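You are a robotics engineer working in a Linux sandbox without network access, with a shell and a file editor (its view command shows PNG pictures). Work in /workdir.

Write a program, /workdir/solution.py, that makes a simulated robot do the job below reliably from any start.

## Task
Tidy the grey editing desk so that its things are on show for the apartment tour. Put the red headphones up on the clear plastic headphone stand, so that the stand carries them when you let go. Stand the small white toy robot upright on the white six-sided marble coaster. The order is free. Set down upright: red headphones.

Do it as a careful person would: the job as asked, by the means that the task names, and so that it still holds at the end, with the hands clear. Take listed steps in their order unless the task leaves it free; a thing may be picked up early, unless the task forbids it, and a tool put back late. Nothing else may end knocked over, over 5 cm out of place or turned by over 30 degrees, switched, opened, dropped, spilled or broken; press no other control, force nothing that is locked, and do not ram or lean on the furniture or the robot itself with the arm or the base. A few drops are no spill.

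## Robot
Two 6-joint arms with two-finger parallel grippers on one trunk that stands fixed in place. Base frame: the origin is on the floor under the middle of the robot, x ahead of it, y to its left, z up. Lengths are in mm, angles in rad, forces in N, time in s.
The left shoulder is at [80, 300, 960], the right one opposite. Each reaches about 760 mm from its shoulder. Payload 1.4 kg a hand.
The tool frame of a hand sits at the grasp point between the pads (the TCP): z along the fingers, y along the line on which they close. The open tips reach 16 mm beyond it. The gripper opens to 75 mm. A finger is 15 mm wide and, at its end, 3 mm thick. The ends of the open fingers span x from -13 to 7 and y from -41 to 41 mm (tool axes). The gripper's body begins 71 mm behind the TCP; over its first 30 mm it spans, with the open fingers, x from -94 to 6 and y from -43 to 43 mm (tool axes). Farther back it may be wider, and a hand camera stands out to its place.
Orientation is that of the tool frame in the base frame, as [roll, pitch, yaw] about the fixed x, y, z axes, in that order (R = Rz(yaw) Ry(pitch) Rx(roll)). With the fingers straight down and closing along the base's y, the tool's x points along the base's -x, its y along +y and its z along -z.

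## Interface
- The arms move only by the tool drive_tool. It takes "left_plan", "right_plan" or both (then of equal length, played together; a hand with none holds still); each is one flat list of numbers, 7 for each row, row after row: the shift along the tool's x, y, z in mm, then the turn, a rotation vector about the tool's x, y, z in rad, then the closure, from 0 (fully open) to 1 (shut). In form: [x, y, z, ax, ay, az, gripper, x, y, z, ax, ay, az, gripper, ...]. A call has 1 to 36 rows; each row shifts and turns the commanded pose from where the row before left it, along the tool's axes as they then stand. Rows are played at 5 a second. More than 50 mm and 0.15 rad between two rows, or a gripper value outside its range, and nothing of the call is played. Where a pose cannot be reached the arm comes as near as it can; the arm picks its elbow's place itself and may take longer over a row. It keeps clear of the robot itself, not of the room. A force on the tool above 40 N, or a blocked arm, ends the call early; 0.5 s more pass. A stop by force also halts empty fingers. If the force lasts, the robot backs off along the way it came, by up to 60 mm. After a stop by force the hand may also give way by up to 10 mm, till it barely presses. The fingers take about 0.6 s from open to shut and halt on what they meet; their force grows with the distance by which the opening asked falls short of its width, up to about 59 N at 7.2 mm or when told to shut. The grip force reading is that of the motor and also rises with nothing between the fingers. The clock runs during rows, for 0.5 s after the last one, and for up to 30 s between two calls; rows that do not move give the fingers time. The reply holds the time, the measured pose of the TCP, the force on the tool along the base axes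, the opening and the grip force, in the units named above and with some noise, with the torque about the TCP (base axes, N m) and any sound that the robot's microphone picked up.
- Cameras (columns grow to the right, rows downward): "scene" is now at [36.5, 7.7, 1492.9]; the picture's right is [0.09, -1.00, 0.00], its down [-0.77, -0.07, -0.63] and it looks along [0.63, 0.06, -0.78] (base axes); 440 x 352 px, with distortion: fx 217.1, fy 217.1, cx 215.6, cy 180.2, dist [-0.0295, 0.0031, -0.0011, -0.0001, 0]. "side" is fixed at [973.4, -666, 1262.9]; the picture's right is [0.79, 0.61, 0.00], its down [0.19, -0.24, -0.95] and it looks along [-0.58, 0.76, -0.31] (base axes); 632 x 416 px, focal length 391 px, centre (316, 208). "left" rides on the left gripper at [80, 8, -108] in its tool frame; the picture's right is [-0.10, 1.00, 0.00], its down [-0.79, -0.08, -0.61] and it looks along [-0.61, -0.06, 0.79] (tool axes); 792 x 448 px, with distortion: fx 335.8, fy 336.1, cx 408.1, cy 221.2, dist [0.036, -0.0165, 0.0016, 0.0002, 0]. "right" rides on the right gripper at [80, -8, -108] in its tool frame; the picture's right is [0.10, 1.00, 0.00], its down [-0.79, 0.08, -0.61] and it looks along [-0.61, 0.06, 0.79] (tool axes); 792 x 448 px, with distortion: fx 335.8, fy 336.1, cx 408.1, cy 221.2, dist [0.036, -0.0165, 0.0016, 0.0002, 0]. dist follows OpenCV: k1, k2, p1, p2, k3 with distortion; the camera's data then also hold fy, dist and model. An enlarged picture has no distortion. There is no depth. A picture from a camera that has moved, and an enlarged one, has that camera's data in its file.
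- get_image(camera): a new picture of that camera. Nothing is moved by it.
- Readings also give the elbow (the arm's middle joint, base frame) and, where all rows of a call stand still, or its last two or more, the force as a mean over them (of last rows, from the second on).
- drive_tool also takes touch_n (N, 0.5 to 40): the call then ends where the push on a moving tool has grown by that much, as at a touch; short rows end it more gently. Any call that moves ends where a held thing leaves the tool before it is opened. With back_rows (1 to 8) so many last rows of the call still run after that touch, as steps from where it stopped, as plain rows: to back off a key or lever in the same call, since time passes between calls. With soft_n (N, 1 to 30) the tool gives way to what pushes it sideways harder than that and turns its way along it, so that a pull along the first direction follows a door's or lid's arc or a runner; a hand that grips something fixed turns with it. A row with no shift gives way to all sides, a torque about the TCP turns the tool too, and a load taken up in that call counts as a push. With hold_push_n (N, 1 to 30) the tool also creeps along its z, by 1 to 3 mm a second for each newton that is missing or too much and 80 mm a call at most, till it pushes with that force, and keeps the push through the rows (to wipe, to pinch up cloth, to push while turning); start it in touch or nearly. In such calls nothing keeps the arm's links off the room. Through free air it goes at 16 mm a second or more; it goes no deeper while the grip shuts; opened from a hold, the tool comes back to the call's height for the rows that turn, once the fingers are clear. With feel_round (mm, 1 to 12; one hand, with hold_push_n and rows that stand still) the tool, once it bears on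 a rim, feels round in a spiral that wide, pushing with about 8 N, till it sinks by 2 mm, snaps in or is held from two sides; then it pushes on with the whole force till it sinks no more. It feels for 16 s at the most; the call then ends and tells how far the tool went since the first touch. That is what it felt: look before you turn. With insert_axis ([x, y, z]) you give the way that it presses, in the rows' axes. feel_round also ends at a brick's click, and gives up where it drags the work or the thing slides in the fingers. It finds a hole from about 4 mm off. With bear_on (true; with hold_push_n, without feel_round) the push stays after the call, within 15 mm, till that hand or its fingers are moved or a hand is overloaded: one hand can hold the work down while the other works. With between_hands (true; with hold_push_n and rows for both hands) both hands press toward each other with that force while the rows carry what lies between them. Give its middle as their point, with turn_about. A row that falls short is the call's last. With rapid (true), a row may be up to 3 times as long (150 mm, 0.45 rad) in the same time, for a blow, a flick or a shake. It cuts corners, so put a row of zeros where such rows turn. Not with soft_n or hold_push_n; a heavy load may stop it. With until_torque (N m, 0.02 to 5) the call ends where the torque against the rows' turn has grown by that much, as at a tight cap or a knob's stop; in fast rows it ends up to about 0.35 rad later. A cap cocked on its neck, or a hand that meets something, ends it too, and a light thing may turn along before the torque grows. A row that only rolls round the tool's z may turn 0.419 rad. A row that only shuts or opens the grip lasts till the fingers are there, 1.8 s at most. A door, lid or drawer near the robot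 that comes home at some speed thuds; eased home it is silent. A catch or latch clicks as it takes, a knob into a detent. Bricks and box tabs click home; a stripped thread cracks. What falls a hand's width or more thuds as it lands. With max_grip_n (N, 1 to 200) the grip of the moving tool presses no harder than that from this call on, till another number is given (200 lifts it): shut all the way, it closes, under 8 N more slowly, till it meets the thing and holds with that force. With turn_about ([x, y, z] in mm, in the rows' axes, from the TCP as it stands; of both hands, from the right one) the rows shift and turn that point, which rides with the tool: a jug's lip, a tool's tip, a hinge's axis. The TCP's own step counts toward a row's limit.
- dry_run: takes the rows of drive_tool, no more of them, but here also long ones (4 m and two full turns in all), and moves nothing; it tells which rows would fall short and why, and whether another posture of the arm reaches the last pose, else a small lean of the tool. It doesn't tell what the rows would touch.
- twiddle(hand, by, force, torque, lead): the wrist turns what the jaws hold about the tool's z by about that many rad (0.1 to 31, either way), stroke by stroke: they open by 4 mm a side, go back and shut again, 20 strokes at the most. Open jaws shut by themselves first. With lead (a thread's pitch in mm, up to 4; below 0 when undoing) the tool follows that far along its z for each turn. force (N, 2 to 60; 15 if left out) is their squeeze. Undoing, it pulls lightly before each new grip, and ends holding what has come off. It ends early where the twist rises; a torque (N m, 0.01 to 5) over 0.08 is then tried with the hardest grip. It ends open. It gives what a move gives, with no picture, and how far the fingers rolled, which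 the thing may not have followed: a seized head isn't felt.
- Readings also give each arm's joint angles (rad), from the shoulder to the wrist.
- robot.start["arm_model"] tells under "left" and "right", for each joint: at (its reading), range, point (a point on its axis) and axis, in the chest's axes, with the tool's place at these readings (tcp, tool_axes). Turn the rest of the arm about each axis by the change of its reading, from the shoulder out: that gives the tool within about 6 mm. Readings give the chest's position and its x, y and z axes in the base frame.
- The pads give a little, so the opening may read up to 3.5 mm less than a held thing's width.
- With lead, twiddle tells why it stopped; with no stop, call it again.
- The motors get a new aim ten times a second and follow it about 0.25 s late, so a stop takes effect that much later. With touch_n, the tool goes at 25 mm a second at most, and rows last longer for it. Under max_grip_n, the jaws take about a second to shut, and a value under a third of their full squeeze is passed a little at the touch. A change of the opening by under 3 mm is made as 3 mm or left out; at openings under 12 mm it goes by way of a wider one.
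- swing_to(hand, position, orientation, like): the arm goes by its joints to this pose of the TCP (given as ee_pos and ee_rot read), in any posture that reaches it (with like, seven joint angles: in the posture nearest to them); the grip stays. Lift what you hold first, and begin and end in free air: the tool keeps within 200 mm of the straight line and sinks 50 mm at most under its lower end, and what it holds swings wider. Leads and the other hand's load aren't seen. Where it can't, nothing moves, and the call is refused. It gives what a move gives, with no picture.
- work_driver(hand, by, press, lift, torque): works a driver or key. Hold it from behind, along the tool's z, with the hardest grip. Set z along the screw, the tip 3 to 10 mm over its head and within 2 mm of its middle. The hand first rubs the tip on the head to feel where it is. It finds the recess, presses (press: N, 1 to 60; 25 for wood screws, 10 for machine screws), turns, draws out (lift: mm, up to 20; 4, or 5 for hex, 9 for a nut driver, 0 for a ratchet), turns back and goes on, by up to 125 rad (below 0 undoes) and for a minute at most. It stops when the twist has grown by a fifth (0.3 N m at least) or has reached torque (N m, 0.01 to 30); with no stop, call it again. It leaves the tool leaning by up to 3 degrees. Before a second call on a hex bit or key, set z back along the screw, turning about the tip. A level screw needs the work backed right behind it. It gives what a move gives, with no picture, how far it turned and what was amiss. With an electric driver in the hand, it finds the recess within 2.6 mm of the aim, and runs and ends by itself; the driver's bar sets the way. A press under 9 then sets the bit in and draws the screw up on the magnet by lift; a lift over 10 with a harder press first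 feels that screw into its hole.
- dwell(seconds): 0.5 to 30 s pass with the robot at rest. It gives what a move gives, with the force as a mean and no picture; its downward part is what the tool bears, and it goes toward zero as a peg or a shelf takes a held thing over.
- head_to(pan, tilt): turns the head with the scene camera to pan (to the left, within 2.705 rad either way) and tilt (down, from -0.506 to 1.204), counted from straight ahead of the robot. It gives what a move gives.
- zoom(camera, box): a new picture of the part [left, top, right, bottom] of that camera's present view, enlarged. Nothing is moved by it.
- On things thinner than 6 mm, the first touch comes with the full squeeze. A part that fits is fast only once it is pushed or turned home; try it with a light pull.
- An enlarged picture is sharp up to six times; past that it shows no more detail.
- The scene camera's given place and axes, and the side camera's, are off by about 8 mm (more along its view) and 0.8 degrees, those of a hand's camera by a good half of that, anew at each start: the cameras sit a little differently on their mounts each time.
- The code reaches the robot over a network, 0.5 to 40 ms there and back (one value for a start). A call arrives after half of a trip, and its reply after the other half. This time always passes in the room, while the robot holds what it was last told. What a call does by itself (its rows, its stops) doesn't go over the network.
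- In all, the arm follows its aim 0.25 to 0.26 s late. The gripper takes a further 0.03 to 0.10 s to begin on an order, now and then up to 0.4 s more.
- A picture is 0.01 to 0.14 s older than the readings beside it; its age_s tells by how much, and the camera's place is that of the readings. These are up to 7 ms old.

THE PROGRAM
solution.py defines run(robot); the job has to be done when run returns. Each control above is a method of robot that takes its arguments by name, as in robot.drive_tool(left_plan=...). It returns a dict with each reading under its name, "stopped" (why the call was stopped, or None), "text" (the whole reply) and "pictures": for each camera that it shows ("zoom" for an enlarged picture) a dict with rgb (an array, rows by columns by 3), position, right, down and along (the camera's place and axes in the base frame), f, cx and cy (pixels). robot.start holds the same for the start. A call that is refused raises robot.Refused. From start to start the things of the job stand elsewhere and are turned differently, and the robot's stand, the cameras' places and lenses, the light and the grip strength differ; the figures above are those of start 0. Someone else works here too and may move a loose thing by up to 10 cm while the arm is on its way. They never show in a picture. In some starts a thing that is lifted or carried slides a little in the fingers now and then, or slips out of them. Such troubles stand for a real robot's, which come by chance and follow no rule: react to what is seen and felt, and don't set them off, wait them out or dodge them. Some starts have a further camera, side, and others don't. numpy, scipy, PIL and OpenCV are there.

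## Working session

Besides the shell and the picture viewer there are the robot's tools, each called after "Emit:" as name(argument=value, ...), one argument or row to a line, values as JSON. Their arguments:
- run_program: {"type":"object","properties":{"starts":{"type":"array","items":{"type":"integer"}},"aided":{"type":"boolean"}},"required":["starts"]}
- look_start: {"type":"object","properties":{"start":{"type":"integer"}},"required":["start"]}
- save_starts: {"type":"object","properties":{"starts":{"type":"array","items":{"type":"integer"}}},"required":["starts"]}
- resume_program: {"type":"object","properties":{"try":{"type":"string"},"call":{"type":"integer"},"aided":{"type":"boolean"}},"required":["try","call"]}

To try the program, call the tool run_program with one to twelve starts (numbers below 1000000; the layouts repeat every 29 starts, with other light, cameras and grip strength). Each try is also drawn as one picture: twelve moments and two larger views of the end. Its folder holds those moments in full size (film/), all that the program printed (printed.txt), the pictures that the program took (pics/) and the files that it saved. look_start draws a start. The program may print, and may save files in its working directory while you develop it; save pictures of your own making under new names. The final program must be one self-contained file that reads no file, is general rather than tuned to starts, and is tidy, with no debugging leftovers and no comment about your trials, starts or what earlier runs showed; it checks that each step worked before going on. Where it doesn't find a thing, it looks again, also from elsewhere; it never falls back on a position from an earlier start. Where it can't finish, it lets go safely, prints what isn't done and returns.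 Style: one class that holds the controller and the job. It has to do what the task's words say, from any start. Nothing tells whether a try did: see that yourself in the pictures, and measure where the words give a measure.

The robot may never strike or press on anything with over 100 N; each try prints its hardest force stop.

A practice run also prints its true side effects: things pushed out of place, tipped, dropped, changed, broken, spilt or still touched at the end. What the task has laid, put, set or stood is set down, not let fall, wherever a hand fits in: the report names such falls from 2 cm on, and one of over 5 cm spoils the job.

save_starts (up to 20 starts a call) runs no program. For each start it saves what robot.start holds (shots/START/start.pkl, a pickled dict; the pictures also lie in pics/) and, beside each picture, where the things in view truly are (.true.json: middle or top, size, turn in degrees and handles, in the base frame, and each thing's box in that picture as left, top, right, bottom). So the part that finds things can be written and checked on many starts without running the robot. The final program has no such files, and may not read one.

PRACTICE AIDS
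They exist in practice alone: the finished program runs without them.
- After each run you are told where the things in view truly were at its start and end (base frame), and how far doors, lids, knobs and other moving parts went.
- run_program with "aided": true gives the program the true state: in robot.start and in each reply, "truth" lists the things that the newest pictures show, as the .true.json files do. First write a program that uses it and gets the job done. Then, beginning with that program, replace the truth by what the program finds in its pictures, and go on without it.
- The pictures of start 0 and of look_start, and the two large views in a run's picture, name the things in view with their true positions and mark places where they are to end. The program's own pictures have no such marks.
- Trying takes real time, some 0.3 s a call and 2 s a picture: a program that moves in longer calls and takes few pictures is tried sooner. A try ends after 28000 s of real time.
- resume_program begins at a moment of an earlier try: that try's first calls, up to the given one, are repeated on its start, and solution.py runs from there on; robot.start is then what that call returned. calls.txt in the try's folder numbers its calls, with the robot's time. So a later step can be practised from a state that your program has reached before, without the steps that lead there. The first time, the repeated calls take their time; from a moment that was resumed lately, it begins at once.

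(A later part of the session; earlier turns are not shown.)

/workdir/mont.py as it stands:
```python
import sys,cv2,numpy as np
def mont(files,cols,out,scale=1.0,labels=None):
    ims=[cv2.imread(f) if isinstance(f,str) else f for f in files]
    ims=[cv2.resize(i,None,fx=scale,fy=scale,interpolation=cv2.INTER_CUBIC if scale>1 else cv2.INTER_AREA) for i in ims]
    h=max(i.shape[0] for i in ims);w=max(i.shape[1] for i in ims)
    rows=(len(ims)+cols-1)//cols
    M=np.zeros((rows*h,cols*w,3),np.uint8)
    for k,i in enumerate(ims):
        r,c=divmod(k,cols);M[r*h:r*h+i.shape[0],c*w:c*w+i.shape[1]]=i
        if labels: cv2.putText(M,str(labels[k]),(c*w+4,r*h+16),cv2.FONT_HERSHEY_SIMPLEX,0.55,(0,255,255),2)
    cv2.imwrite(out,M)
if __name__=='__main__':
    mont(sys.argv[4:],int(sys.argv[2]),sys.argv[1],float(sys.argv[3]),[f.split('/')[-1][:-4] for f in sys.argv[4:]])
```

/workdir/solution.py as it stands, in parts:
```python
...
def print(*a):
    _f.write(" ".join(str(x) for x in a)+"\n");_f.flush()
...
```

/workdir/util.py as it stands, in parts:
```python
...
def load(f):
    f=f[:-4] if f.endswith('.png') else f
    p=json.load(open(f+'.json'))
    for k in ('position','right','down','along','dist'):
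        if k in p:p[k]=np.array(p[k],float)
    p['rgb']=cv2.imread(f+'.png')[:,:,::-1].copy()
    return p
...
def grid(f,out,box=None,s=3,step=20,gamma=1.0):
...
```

View /workdir/v/a.png

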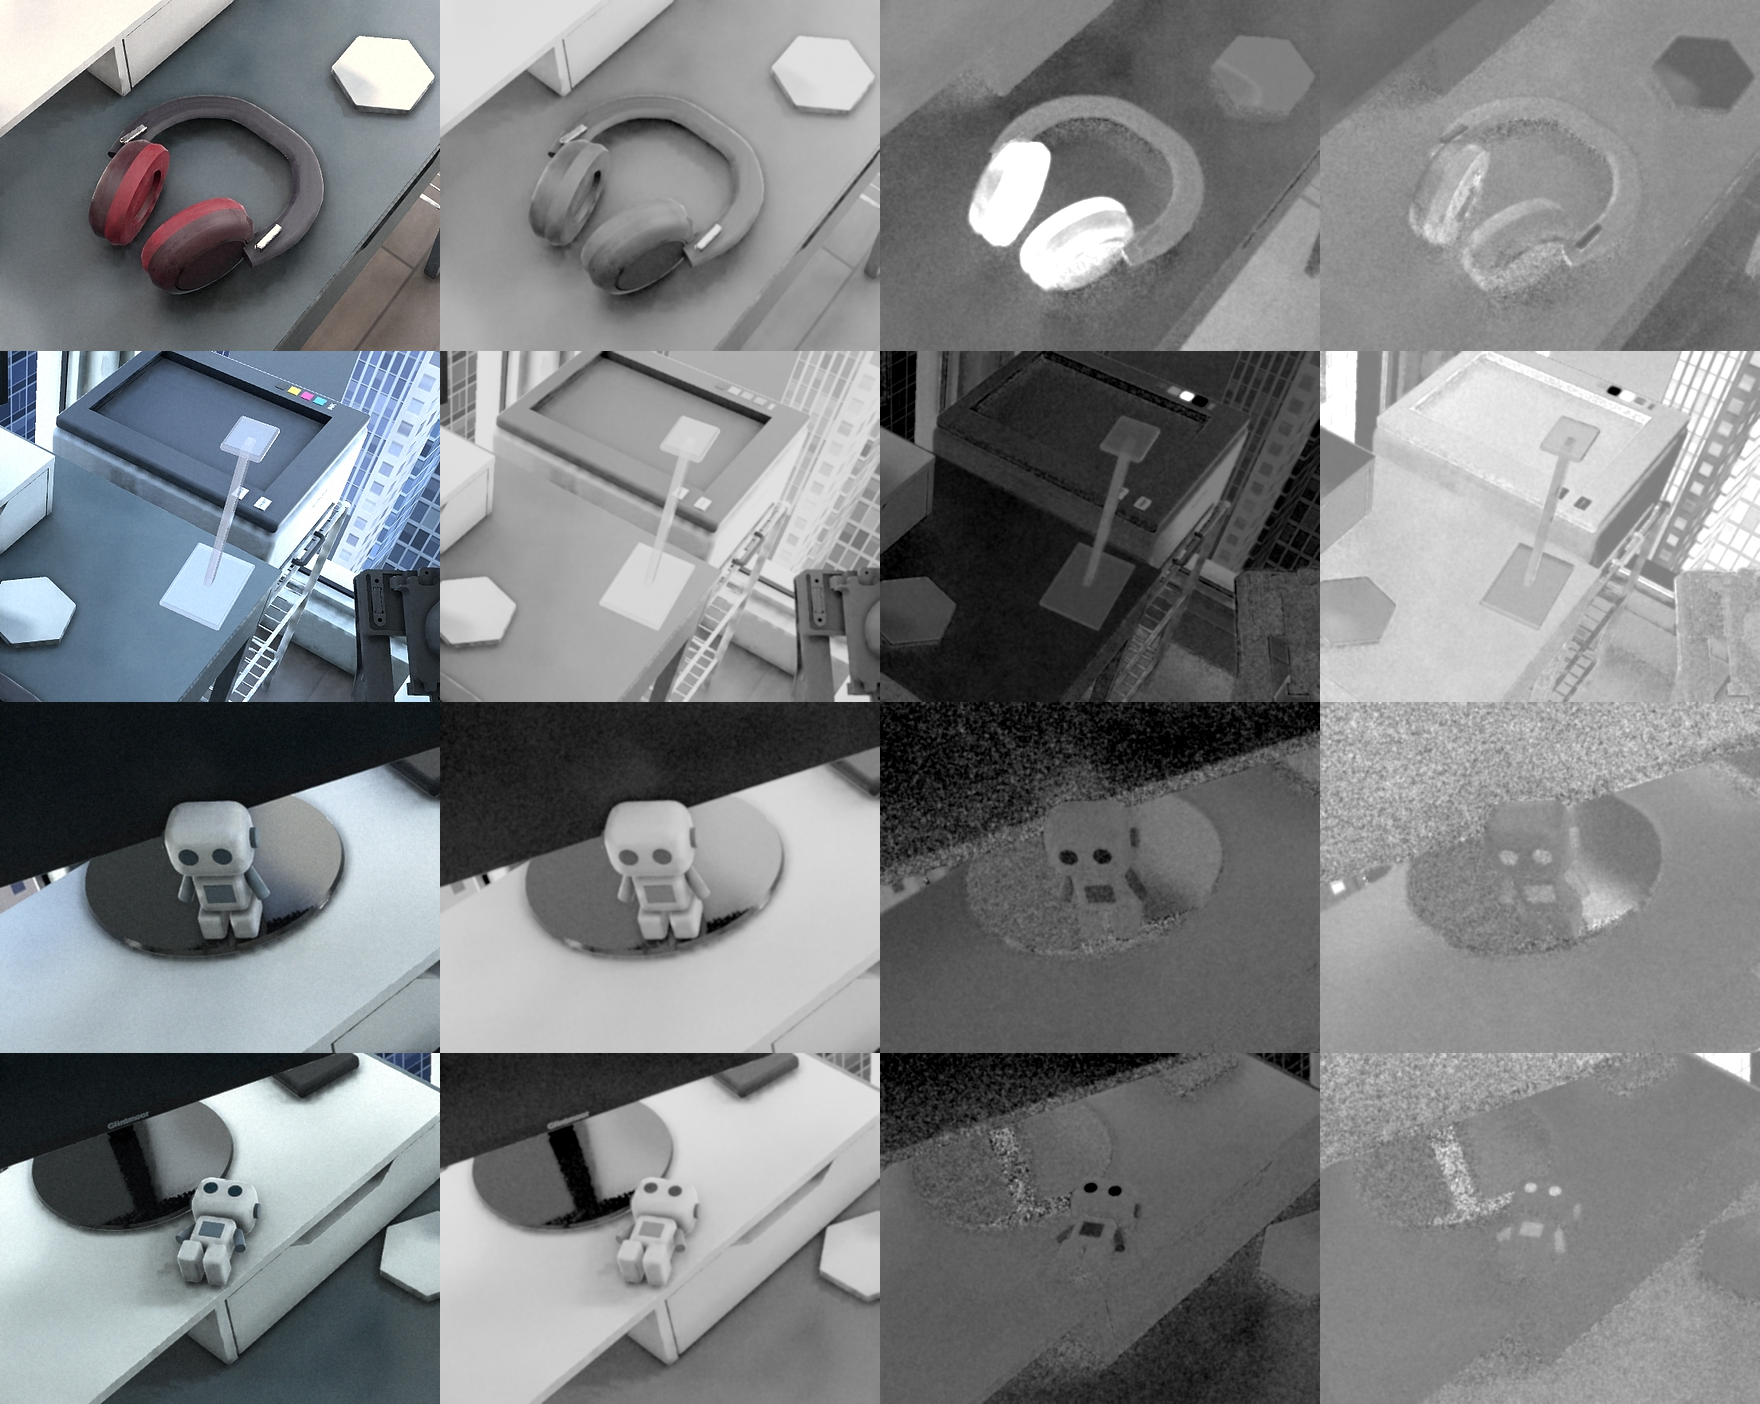

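```bash
cd /workdir; cat > data.py <<'E'
import pickle,glob,os,json,numpy as np
from util import load
from scipy.spatial.transform import Rotation as Rot
NAMES={'red headphones':'phones','headphone stand':'stand','marble coaster':'coaster','toy robot':'toy'}
def pictures(d):
    """list of dict(file,call,truth,read) for a dev run with log.pkl"""
    L=pickle.load(open(d+'/log.pkl','rb'));fs=sorted(f for f in glob.glob(d+'/pics/*.png') if not os.path.basename(f).startswith('000'))
    out=[];truth={};read=None;k=0
    for i,(n,kw,r,p) in enumerate(L,1):
        for t in r.get('truth',[]):
            if t['name'] in NAMES: truth[NAMES[t['name']]]=t
        if 'left_ee_pos' in r: read=r
        for cam in p:
            out.append(dict(file=fs[k],call=i,cam=kw.get('camera'),kind=n,truth=dict(truth),read=read));k+=1
    assert k==len(fs),(k,len(fs))
    return out
if __name__=='__main__':
    import sys
    for k,p in enumerate(pictures(sys.argv[1])):
        print(k,p['file'][-13:],p['call'],p['cam'],[(n[:2],[int(x) for x in t['centre']],int(t['yaw']),t['tilt']) for n,t in p['truth'].items() if n in('phones','toy')])
E
python3 data.py runs/007_start3; cat runs/007_start3/pics/007_zoom.json; for d in runs/00[345]*; do ls $d | tr '\n' ' '; ls $d/pics/*.png | wc -l; done; python3 -c "
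import pickle
S=pickle.load(open('shots/0/start.pkl','rb'));print(S.keys());print({k:(v if k!='rgb' else v.shape) for k,v in S['pictures']['left'].items()})"
```

```text
0 006_scene.png 5 scene [('ph', [460, -7, 794], 45, 101), ('to', [709, 136, 917], -93, 0)]
1 /007_zoom.png 6 scene [('ph', [460, -7, 794], 45, 101), ('to', [709, 136, 917], -93, 0)]
2 /008_zoom.png 7 scene [('ph', [460, -7, 794], 45, 101), ('to', [709, 136, 917], -93, 0)]
3 /009_zoom.png 8 scene [('ph', [460, -7, 794], 45, 101), ('to', [709, 136, 917], -93, 0)]
4 /010_zoom.png 9 scene [('ph', [460, -7, 794], 45, 101), ('to', [709, 136, 917], -93, 0)]
5 012_right.png 11 right [('ph', [460, -7, 794], 45, 101), ('to', [709, 136, 917], -93, 0)]
6 014_right.png 13 right [('ph', [460, -7, 794], 45, 101), ('to', [709, 136, 917], -93, 0)]
7 019_right.png 17 right [('ph', [460, -9, 794], 44, 101), ('to', [709, 136, 917], -93, 0)]
8 /024_zoom.png 21 scene [('ph', [560, -149, 909], 72, 22), ('to', [709, 136, 917], -93, 0)]
9 /025_zoom.png 22 side [('ph', [560, -149, 909], 72, 22), ('to', [709, 136, 917], -93, 0)]
10 028_right.png 25 right [('ph', [668, -242, 919], 87, 4), ('to', [709, 136, 917], -93, 0)]
11 /029_zoom.png 26 scene [('ph', [668, -242, 919], 87, 4), ('to', [709, 136, 917], -93, 0)]
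12 /030_zoom.png 27 side [('ph', [668, -242, 919], 87, 4), ('to', [709, 136, 917], -93, 0)]
13 /035_zoom.png 31 scene [('ph', [724, -251, 931], 87, 4), ('to', [709, 136, 917], -93, 0)]
14 /037_zoom.png 33 scene [('ph', [758, -252, 939], 87, 4), ('to', [709, 136, 917], -93, 0)]
15 039_right.png 35 right [('ph', [793, -255, 934], 87, 4), ('to', [709, 136, 917], -93, 0)]
16 /040_zoom.png 36 scene [('ph', [793, -255, 934], 87, 4), ('to', [709, 136, 917], -93, 0)]
17 /041_zoom.png 37 side [('ph', [793, -255, 934], 87, 4), ('to', [709, 136, 917], -93, 0)]
18 /049_zoom.png 44 scene [('ph', [796, -255, 905], 87, 3), ('to', [709, 136, 917], -93, 0)]
19 /054_zoom.png 48 scene [('ph', [799, -255, 905], 88, 2), ('to', [709, 136, 917], -93, 0)]
20 /055_zoom.png 49 side [('ph', [799, -255, 905], 88, 2), ('to', [709, 136, 917], -93, 0)]
21 /058_left.png 51 left [('ph', [799, -255, 905], 88, 2), ('to', [709, 136, 917], -93, 0)]
22 /061_left.png 54 left [('ph', [799, -255, 905], 88, 2), ('to', [709, 136, 917], -93, 0)]
23 /066_left.png 58 left [('ph', [799, -255, 905], 88, 2), ('to', [709, 135, 917], -92, 0)]
24 /069_zoom.png 61 scene [('ph', [799, -255, 905], 88, 2), ('to', [586, 37, 928], -132, 3)]
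25 /072_zoom.png 63 scene [('ph', [799, -255, 905], 88, 2), ('to', [558, -171, 860], -133, 2)]
26 /074_zoom.png 65 scene [('ph', [799, -255, 905], 88, 2), ('to', [595, -206, 842], -133, 2)]
27 /080_left.png 71 left [('ph', [799, -255, 905], 88, 2), ('to', [599, -210, 819], -133, 2)]
28 /084_left.png 74 left [('ph', [799, -255, 905], 88, 2), ('to', [600, -209, 819], -133, 0)]
29 /087_zoom.png 76 scene [('ph', [799, -255, 905], 88, 2), ('to', [600, -209, 819], -133, 0)]
{"position": [38.5, -8.4, 1495.9], "right": [-0.0986, -0.9951, 0.0], "down": [-0.7486, 0.0742, -0.6589], "along": [0.6557, -0.065, -0.7523], "f": 816.6, "cx": 265.3, "cy": 26.5, "age_s": 0.029}calls.txt film film.png pics printed.txt solution.py 14
calls.txt film film.png log.pkl pics printed.txt solution.py 12
calls.txt film film.png log.pkl pics printed.txt solution.py 47
dict_keys(['stopped', 'text', 'time_s', 'left_ee_pos', 'left_ee_rot', 'left_ft_force', 'left_moment', 'left_finger_gap', 'left_grasp_force', 'left_joint angles', 'left_elbow', 'right_ee_pos', 'right_ee_rot', 'right_ft_force', 'right_moment', 'right_finger_gap', 'right_grasp_force', 'right_joint angles', 'right_elbow', 'chest position', 'chest axes', 'head pan, tilt', 'pictures', 'arm_model'])
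{'position': array([317.6, 309.1, 993.2]), 'right': array([ 0.0947,  0.9955, -0.0066]), 'down': array([ 0.7832, -0.0704,  0.6177]), 'along': array([ 0.6145, -0.0637, -0.7864]), 'f': 335.8, 'cx': 408.1, 'cy': 221.2, 'fy': 336.1, 'dist': array([ 0.036 , -0.0165,  0.0016,  0.0002,  0.    ]), 'model': 'radial', 'age_s': 0.031, 'rgb': (448, 792, 3)}
```

```bash
cd /workdir; python3 - <<'E'
from util import *
a=grid('runs/007_start3/pics/054_zoom.png',None,(80,80,330,330),s=4,gamma=0.7)
b=grid('runs/007_start3/pics/007_zoom.png',None,(80,70,330,320),s=4,gamma=0.7)
cv2.imwrite('v/a.png',np.hstack([a,b]))
E
```

```text
(no output)
```

View /workdir/v/a.png

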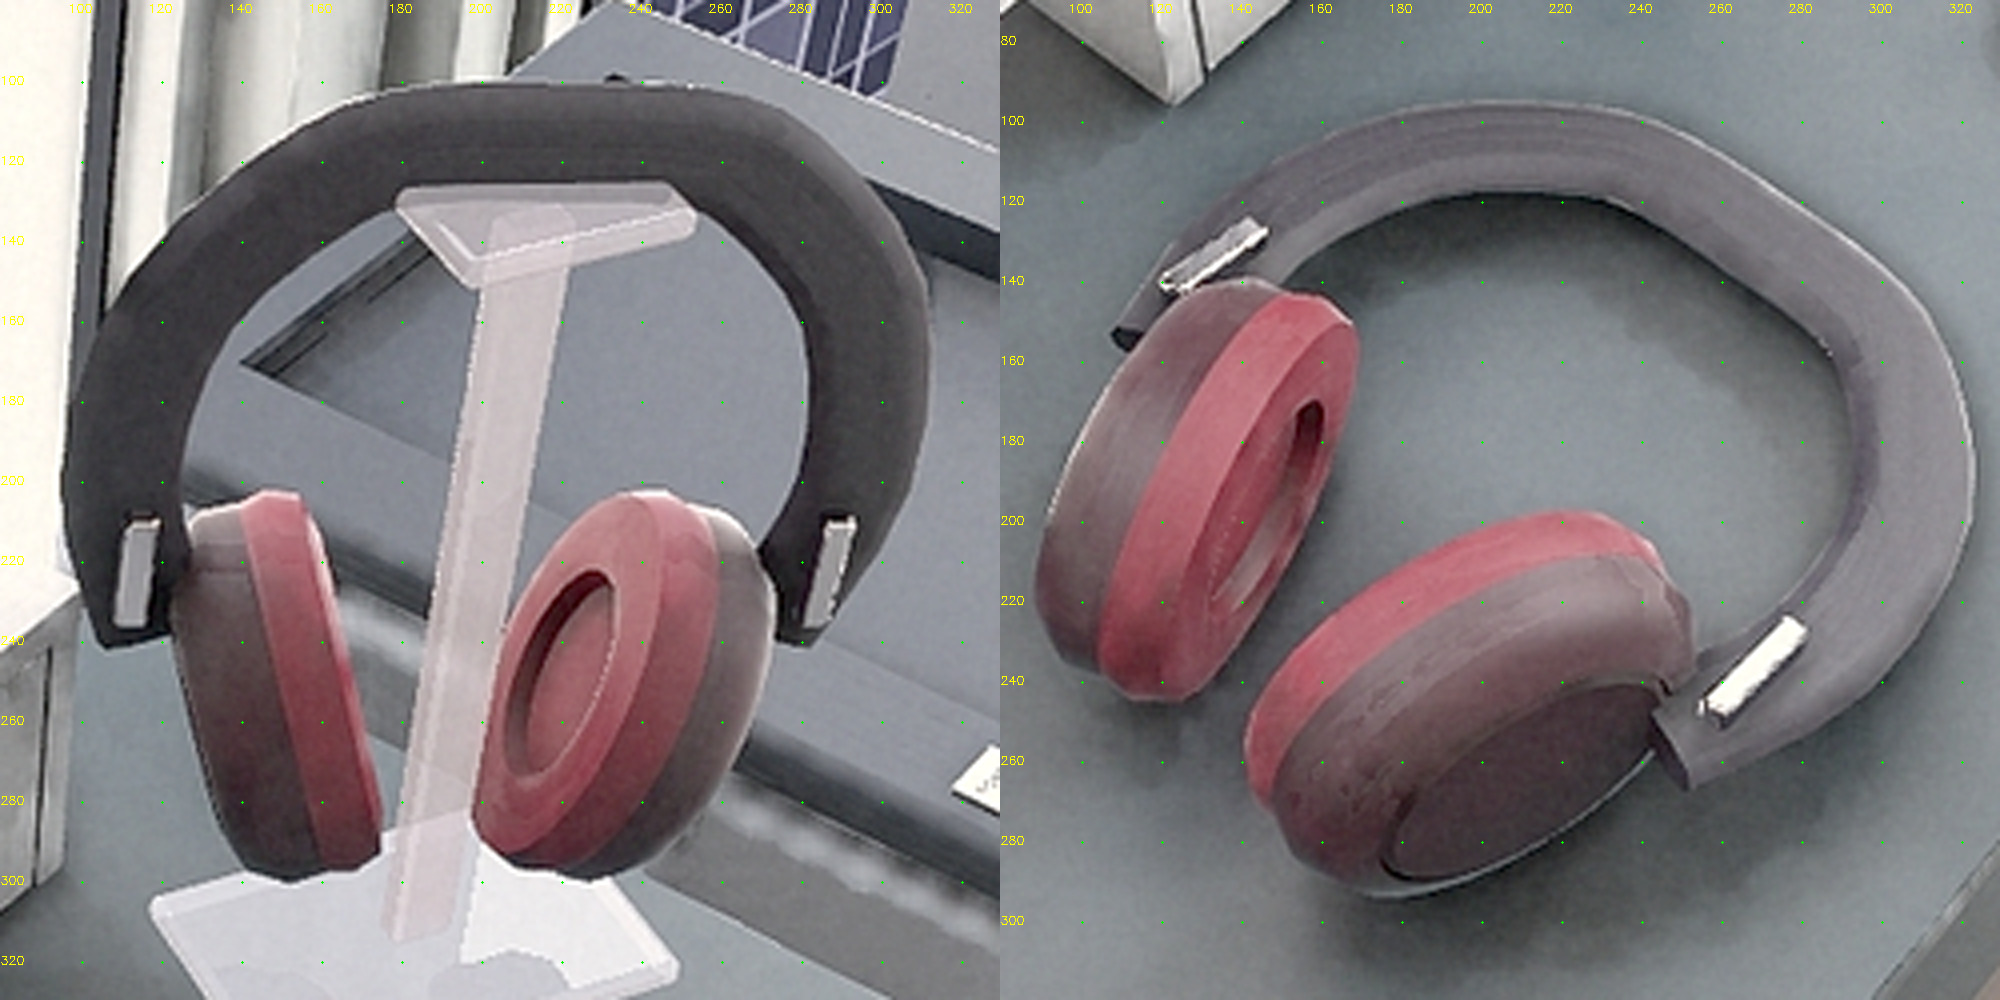

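```bash
mkdir -p /workdir/src; cd /workdir; cat > src/a_geometry.py <<'E'
import cv2
import numpy as np
from scipy.spatial import ConvexHull
from scipy.spatial.transform import Rotation

X, Y, Z = np.eye(3)


# ---------------------------------------------------------------- poses

def turn(axis, degrees):
    return Rotation.from_rotvec(np.radians(degrees) * np.asarray(axis, float)).as_matrix()


def pose(place=(0, 0, 0), axes=np.eye(3)):
    T = np.eye(4)
    T[:3, :3], T[:3, 3] = axes, place
    return T


def inverse(T):
    return pose(-T[:3, :3].T @ T[:3, 3], T[:3, :3].T)


def apply(T, points):
    return np.asarray(points, float) @ T[:3, :3].T + T[:3, 3]


def shifted(T, by):
    return pose(T[:3, 3] + by, T[:3, :3])


def difference(A, B):
    """The shift (mm) and rotation vector (rad) that take pose B to pose A, in base axes."""
    return np.r_[A[:3, 3] - B[:3, 3], Rotation.from_matrix(A[:3, :3] @ B[:3, :3].T).as_rotvec()]


def moved(T, step):
    return pose(T[:3, 3] + step[:3], Rotation.from_rotvec(step[3:]).as_matrix() @ T[:3, :3])


def heading(v):
    return np.degrees(np.arctan2(v[1], v[0]))


def tilt(T):
    return np.degrees(np.arccos(np.clip(T[2, 2], -1, 1)))


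def pointing(azimuth, pitch):
    """Tool axes with the fingers pitched down by so many degrees and closing level."""
    return turn(Z, azimuth) @ turn(Y, 90 + pitch)


# ---------------------------------------------------------------- shapes
# A shape is a list of convex parts: (corners, face planes, look, group).

def part(points, look, group=None):
    points = np.asarray(points, float)
    planes = np.unique(ConvexHull(points).equations.round(3), axis=0)
    return points, planes, look, group or object()


def block(centre, size, rounding=0.0):
    """The corners of a box, with rounded edges if asked for."""
    signs = np.array([(i, j, k) for i in (-1, 1) for j in (-1, 1) for k in (-1, 1)])
    corner = np.asarray(size) / 2 - rounding
    if rounding:
        ways = np.array([(i, j, k) for i in (0, 1) for j in (0, 1) for k in (0, 1)][1:])
        corner = corner + rounding * ways / np.linalg.norm(ways, axis=1)[:, None]
    return centre + (signs[:, None] * np.atleast_2d(corner)).reshape(-1, 3)


def ring(centre, a, b, count=16, squareness=1.0):
    """Points round an ellipse with the half axes a and b."""
    t = np.arange(count)[:, None] * 2 * np.pi / count
    c, s = (np.sign(v) * np.abs(v.round(9)) ** squareness for v in (np.cos(t), np.sin(t)))
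    return centre + c * a + s * b


def drum(start, end, a, b, count=16):
    return np.r_[ring(start, a, b, count), ring(end, a, b, count)]
E
cat > src/c_vision.py <<'E'
# ---------------------------------------------------------------- seeing
# How each look stands out from what lies beside it, in (brightness, redness, blueness):
# the weights of a step of known sign and those of a step of either sign. Where two looks
# meet, the later one in this table decides.
LOOKS = {
    "plain": ((0, 0, 0), (1, 2, 0)),
    "white": ((0, 0, 0), (1, 1, 0)),
    "band": ((-0.2, 1, 0), (0.8, 1.5, 0)),
    "shell": ((0, 2, 0), (0.5, 0, 0)),
    "clear": ((0.3, 4, 0), (0.6, 0, 0)),
    "bright": ((1, 0, 0), (0, 0, 0)),
    "black": ((-1, 0, 0), (0, 0, 0)),
    "slate": ((-0.6, -2, 0), (0.3, 0, 0)),
    "cushion": ((0, 1.5, 0), (0, 0, 0)),
    "recess": ((0, 0, 0), (1, 0, 0)),
}
SIGNED, EITHER = np.array(list(LOOKS.values()), np.float32).transpose(1, 0, 2)
RANK = {look: rank for rank, look in enumerate(LOOKS)}
CONTRAST = 0.08


def as_view(picture):
    """A picture without distortion, in brightness and colour channels, with its camera."""
    rgb, f = picture["rgb"], picture["f"]
    centre = np.array([picture["cx"], picture["cy"]]) - 0.5
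    if picture.get("dist") is not None:
        lens = np.array([[f, 0, centre[0]], [0, picture.get("fy", f), centre[1]], [0, 0, 1]])
        ideal = np.array([[f, 0, centre[0]], [0, f, centre[1]], [0, 0, 1]])
        maps = cv2.initUndistortRectifyMap(lens, np.array(picture["dist"], float), None, ideal,
                                           rgb.shape[1::-1], cv2.CV_32FC1)
        rgb = cv2.remap(rgb, *maps, cv2.INTER_LINEAR, borderMode=cv2.BORDER_REPLICATE)
    r, g, b = cv2.split(np.log(cv2.GaussianBlur(rgb.astype(np.float32), (0, 0), 0.7) + 25))
    axes = np.array([picture[k] for k in ("right", "down", "along")], float).T
    return {"image": cv2.merge([(r + g + b) / 3, r - g, b - g]), "f": f, "centre": centre,
            "camera": pose(picture["position"], Rotation.from_matrix(axes).as_matrix()),
            "open": np.ones(rgb.shape[:2], np.uint8)}


def project(view, T, points):
    q = apply(inverse(view["camera"]) @ T, points)
    return view["centre"] + view["f"] * q[..., :2] / np.maximum(q[..., 2:], 1.0)


def covered(view, shape, T, margin):
    """The view with what this shape may hide left out; the margin is in pixels."""
    mask = view["open"].copy()
    for points, *_ in shape:
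        if apply(inverse(view["camera"]) @ T, points)[:, 2].min() > 5:
            hull = cv2.convexHull(project(view, T, points).round().astype(np.int32))
            cv2.fillConvexPoly(mask, hull, 0)
            cv2.polylines(mask, [hull], True, 0, int(2 * margin + 1))
    return dict(view, open=mask)


def in_sight(view, pixels):
    u, v = np.moveaxis(pixels.round().astype(int), -1, 0)
    rows, columns = view["open"].shape
    inside = (u > 2) & (v > 2) & (u < columns - 3) & (v < rows - 3)
    return inside & (view["open"][v.clip(0, rows - 1), u.clip(0, columns - 1)] > 0)


def first_met(shape, T, view, pixels, boxes):
    """For each pixel the number of the part that its ray meets first, or -1."""
    camera = inverse(T) @ view["camera"]
    rays = np.c_[(pixels - view["centre"]) / view["f"], np.ones(len(pixels))] @ camera[:3, :3].T
    depth, met = np.full(len(rays), np.inf), np.full(len(rays), -1)
    for number, ((_, planes, *_), (low, high)) in enumerate(zip(shape, boxes)):
        near = np.flatnonzero(((pixels >= low) & (pixels <= high)).all(1))
        slope = rays[near] @ planes[:, :3].T + 1e-12
        reach = -(planes[:, :3] @ camera[:3, 3] + planes[:, 3]) / slope
        enter = np.where(slope < 0, reach, 0).max(1)
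        hit = (enter < np.where(slope > 0, reach, np.inf).min(1)) & (enter < depth[near])
        depth[near[hit]], met[near[hit]] = enter[hit], number
    return met


def outline(shape, T, view, count):
    """About so many points on the edges that a shape shows: their places on it, their
    normals in the picture and the ranks of the looks that tell them."""
    sides, boxes = [], []
    for number, (points, *_) in enumerate(shape):
        pixels = project(view, T, points)
        boxes.append((pixels.min(0), pixels.max(0)))
        a = cv2.convexHull(pixels.astype(np.float32), returnPoints=False)[:, 0]
        b = np.roll(a, -1)
        sides.append(np.c_[points[a], points[b], pixels[b] - pixels[a], np.full(len(a), number)])
    sides = np.concatenate(sides)
    length = np.linalg.norm(sides[:, 6:8], axis=1) + 1e-9
    ends = np.cumsum(length)
    along = (np.arange(2 * count) + 0.5) * ends[-1] / (2 * count)
    side = np.searchsorted(ends, along)
    share = ((ends[side] - along) / length[side])[:, None]
    places = share * sides[side, :3] + (1 - share) * sides[side, 3:6]
    normals = sides[side][:, [7, 6]] * (1, -1) / length[side, None]
    pixels = project(view, T, places)
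    probes = np.r_[pixels - 0.3 * normals, pixels + 1.5 * normals]
    inner, outer = first_met(shape, T, view, probes, boxes).reshape(2, -1)
    groups = np.array([p[3] for p in shape] + [None], object)
    ranks = np.array([RANK[p[2]] for p in shape] + [-1])
    shown = (inner == sides[side, 8]) & (groups[inner] != groups[outer])
    normals[ranks[outer] > ranks[inner]] *= -1
    return places[shown], normals[shown], np.maximum(ranks[inner], ranks[outer])[shown]


def strength(step, signed, either):
    return np.maximum(0, (step * signed).sum(-1) + np.sqrt(((step * either) ** 2).sum(-1)))


def edges_across(view, pixels, normals, ranks, reach):
    """The edges met along each normal: how far out they lie and how sure they are."""
    out = np.arange(-reach - 2, reach + 3)
    line = pixels[:, None] + out[:, None] * normals[:, None]
    beside = (normals[:, ::-1] * (1, -1))[:, None]
    profile = sum(cv2.remap(view["image"], (line + k * beside).astype(np.float32), None,
                            cv2.INTER_LINEAR, borderMode=cv2.BORDER_REPLICATE)
                  for k in (-2.4, -1.2, 0, 1.2, 2.4)) / 5
    step = strength(profile[:, :-2] - profile[:, 2:], SIGNED[ranks, None], EITHER[ranks, None])
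    before, peak, after = step[:, :-2], step[:, 1:-1], step[:, 2:]
    is_peak = (peak > before) & (peak >= after) & in_sight(view, line[:, 2:-2])
    fine = 0.5 * (after - before) / np.maximum(2 * peak - before - after, 1e-6)
    sure = peak ** 2 / (peak ** 2 + CONTRAST ** 2) * np.sqrt(peak / (peak.max(1)[:, None] + 1e-6))
    return out[2:-2] + fine * is_peak, sure * is_peak


def leverage(view, T, places, normals):
    """How many pixels each edge point moves along its normal for a small move of the shape."""
    q = apply(inverse(view["camera"]) @ T, places)
    way = np.c_[normals, -(normals * q[:, :2]).sum(1) / q[:, 2]] * view["f"] / q[:, 2:]
    way = way @ view["camera"][:3, :3].T
    return np.c_[way, np.cross(places @ T[:3, :3].T, way)]


def fit(shape, start, view, spread, reach=10, expected=None, count=300):
    """Moves a shape till its edges lie on those of the picture. The spread (x, y, z in mm, then
    degrees about them) tells how far it may be from the expected pose. Gives the pose and the
    share of its edges that are borne out."""
    T, expected = start, start if expected is None else expected
    stiffness = np.diag(1 / np.r_[spread[:3], np.radians(spread[3:])] ** 2)
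    for width in [reach * 0.65 ** k for k in range(12) if reach * 0.65 ** k > 2.2] + [2.0, 2.0]:
        places, normals, ranks = outline(shape, T, view, count)
        pixels = project(view, T, places)
        seen = in_sight(view, pixels)
        if seen.sum() < 15:
            return T, 0.0
        out, sure = edges_across(view, pixels[seen], normals[seen], ranks[seen], int(1.5 * width + 1))
        lever = leverage(view, T, places[seen], normals[seen])
        step, blur = np.zeros(6), 0.6 * width
        for _ in range(5):
            match = sure * np.exp(-0.5 * ((out - (lever @ step)[:, None]) / blur) ** 2)
            total = match.sum(1) + 1e-9
            weight = total / (total + 0.3) / blur ** 2 * 100 / len(places)
            step = np.linalg.solve((lever.T * weight) @ lever + stiffness,
                                   lever.T @ (weight * (match * out).sum(1) / total)
                                   + stiffness @ difference(expected, T))
        T = moved(T, step)
    return T, float(match.max(1).sum() / (seen.sum() + 0.15 * (~seen).sum() + 5))
E
cat > shapes_dev.py <<'E'
import numpy as np
exec(open('/workdir/src/a_geometry.py').read())
def phones(p):
    band=np.reshape(p['band'],(-1,4));parts=[]
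    for s in (1,-1):
        m=np.array([s,1,1])
        spine=np.c_[band[:,0],np.zeros(len(band)),band[:,1]];spine[0,0]=0
        t=np.gradient(spine,axis=0);t[0]=X;n=np.cross(t,Y);n/=np.linalg.norm(n,axis=1)[:,None]
        rings=[ring(c,a*k,w*Y,12,p['sq'][0]) for c,k,a,w in zip(spine,n,band[:,2],band[:,3])]
        parts+=[part(np.r_[a,b]*m,'band','band') for a,b in zip(rings,rings[1:])]
        x,z,lean=p['cup'];C=pose((x,0,z),turn(Y,lean))
        def rs(rows): return apply(C,np.concatenate([ring(o*X,a*Y,b*Z,20) for o,a,b in np.reshape(rows,(-1,3))]))*m
        sh=np.reshape(p['shell'],(-1,3));cu=np.reshape(p['cushion'],(-1,3));seam=[0,*p['seam']]
        parts+=[part(rs([seam,*sh]),'shell'),part(rs([seam,*cu]),'cushion')]
        o=cu[-1,0];parts+=[part(rs([[o,*p['hole']],[o-.3,*p['hole']]]),'recess')]
        x,z,lean,y,a,b,c=p['clip']
        parts+=[part(apply(pose((x,k*y,z),turn(Y,lean)),block(0,(a,b,c)))*m,'bright') for k in (1,-1)]
    return parts
P0=dict(band=[[0,100,9,17],[28,100,9,17],[52,88,10,17],[72,68,12,17],[84,44,13,17],[87,18,12,17],[85,-4,9,16],[80,-30,4,15]],sq=[0.7],cup=[45,-56,20],seam=[44,51],shell=[[10,44,51],[20,36,44],[24,28,35]],cushion=[[-9,44,51],[-17,35,43]],hole=[20,28],clip=[86,-8,10,16,7,3,30])
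def toy(p):
    w,d,h,z,r=p['head'];parts=[part(block((0,0,z),(w,d,h),r),'white')];face=d/2
    w,d,h,z,r=p['torso'];parts+=[part(block((0,0,z),(w,d,h),r),'white')];chest=d/2
    w,h,z,t=p['panel'];parts+=[part(block((0,-chest,z),(w,2*t,h)),'slate')]
    for s in (1,-1):
        m=np.array([s,1,1])
        w,d,h,x,y,z,r=p['leg'];parts+=[part(block((x,y,z),(w,d,h),r)*m,'white')]
        x,z,r,t=p['eye'];parts+=[part(drum((x,2-face,z),(x,-face-t,z),r*X,r*Z)*m,'slate')]
        x,z,r=p['ear'];parts+=[part(drum((20,0,z),(x,0,z),r*Y,r*Z)*m,'slate')]
        x0,z0,x1,z1,r,y=p['arm'];a=np.array([x0,y,z0]);b=np.array([x1,y,z1]);n=np.cross(b-a,Y);n/=np.linalg.norm(n)
        parts+=[part(drum(a,b,r*Y,r*n,12)*m,'slate')]
    return parts
T0=dict(head=[52,40,38,29,10],torso=[36,26,34,-7,4],panel=[20,16,-6,1],leg=[17,22,24,10.5,0,-36,3],eye=[11,29,6,1],ear=[29,29,7],arm=[20,6,29,-18,4.5,0])
def stand(p):
    a,b,h=p['base'];parts=[part(block((0,0,h/2-120),(a,b,h)),'clear')]
    a,b,h2,x,y=p['plate'];parts+=[part(block((x,y,p['top'][0]-h2/2),(a,b,h2)),'clear')]
    a,b,x,y=p['post'];parts+=[part(block((x,y,0),(a,b,230)),'clear')]
    return parts
S0=dict(base=[124,80,7],plate=[58,42,7,0,0],post=[20,9,0,0],top=[120])
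def coaster(p):
    r,h=p['r']
    return [part(drum(-h/2*Z,h/2*Z,r*X,r*Y,6)[:6].tolist()+ring((h/2-.5)*Z,r*X,r*Y,6).tolist(),'plain')][:0]+[part(drum((h/2-.5)*Z,h/2*Z,r*X,r*Y,6),'bright')]
C0=dict(r=[57,11])
E
cat > dev.py <<'E'
import numpy as np,cv2,glob,pickle,json,time,os
for _f in sorted(glob.glob('/workdir/src/[a-d]_*.py')): exec(compile(open(_f).read(),_f,'exec'))
from util import load
from data import pictures
from mont import mont
np.set_printoptions(precision=1,suppress=True,linewidth=200)
def V(f):
    p=load(f);v=as_view(p);v['file']=f
    v['bgr']=np.clip(np.exp(np.dstack([v['image'][...,0]-(v['image'][...,1]+v['image'][...,2])/3+k for k in (v['image'][...,2],0,v['image'][...,1])]))-25,0,255).astype(np.uint8)
    return v
def truthT(t,sign=1): return pose(t['centre'],turn(Z,t['yaw'])@turn(X,sign*t['tilt']))
COL=[(255,255,255),(0,255,0),(0,255,0),(0,255,255),(0,255,0),(255,0,255),(0,0,255),(0,128,255),(255,255,0),(255,0,0)]
def draw(v,items,s=2,crop=True,size=None,count=400,gamma=0.8,text=None):
    im=cv2.resize((255*(v['bgr']/255.)**gamma).astype(np.uint8),None,fx=s,fy=s,interpolation=cv2.INTER_CUBIC);allp=[]
    im[cv2.resize(v['open'],None,fx=s,fy=s,interpolation=cv2.INTER_NEAREST)==0,0]=160
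    for shape,T in items:
        pl,n,r=outline(shape,T,v,count);px=(project(v,T,pl)+.5)*s-.5;allp.append(px)
        for q,k in zip(px,r):
            if np.abs(q).max()<1e4:cv2.circle(im,tuple(int(round(x*8)) for x in q),7,COL[k],-1,cv2.LINE_AA,3)
    if crop and allp and len(np.concatenate(allp)):
        q=np.concatenate(allp);c=(q.min(0)+q.max(0))/2;h=(q.max(0)-q.min(0)).max()/2+15*s
        a=np.maximum(c-h,0).astype(int);b=np.maximum(c+h,a+10).astype(int);cr=im[a[1]:b[1],a[0]:b[0]]
        if cr.size:im=cr
    if size:k=size/max(im.shape[:2]);im=cv2.resize(im,None,fx=k,fy=k,interpolation=cv2.INTER_AREA if k<1 else cv2.INTER_CUBIC)
    if text:cv2.putText(im,text,(3,14),0,0.45,(0,0,0),3);cv2.putText(im,text,(3,14),0,0.45,(0,255,255),1)
    return im
def dT(A,B):
    d=difference(A,B);d[3:]=np.degrees(d[3:]);return d
E
cat > t1.py <<'E'
from dev import *
import shapes_dev as S
ps=pictures('runs/007_start3');o=[]
for name,sh,ks in (('phones',S.phones(S.P0),(1,5,19,20)),('toy',S.toy(S.T0),(3,21,22,28)),('stand',S.stand(S.S0),(2,19)),('coaster',S.coaster(S.C0),(4,5))):
  for k in ks:
    v=V(ps[k]['file']);T0=truthT(ps[k]['truth'][name]);t=time.time()
    T,sc=fit(sh,T0,v,(15,15,15,3,3,3),20);print(name,k,dT(T,T0),round(sc,2),round(time.time()-t,2))
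    o.append(draw(v,[(sh,T)],3,size=480))
mont(o,4,'v/a.png')
E
python3 t1.py
```

```text
phones 1 [-20.2  13.   19.    1.    2.9  -1. ] 0.5 0.05
phones 5 [ 4.5  1.5 13.3  1.7  2.5 -2.2] 0.35 0.06
phones 19 [ 1.6 13.9 -5.6  3.1  2.9 -0.6] 0.5 0.06
phones 20 [-1.7  5.9  0.8 -0.2  1.4  0.7] 0.36 0.05
toy 3 [-28.9  12.5  20.5   1.5   2.2   0.6] 0.54 0.04
toy 21 [-7.8 -3.9  1.3  0.4  0.6 -0.1] 0.49 0.05
toy 22 [-7.1 -1.5  0.1  0.5  2.5 -1.1] 0.48 0.04
toy 28 [-6.7 -1.3  4.7 -4.  -2.7 -0.5] 0.45 0.05
stand 2 [ 0.  14.7 -7.1  1.1  0.8  0.2] 0.82 0.04
stand 19 [  3.   13.1 -10.1   1.1   1.    0.9] 0.6 0.04
coaster 4 [-16.9  20.6  11.1   1.    0.4   0.6] 0.95 0.04
coaster 5 [-5.6  3.4  3.4  2.6 -1.  -2.3] 0.92 0.05
```

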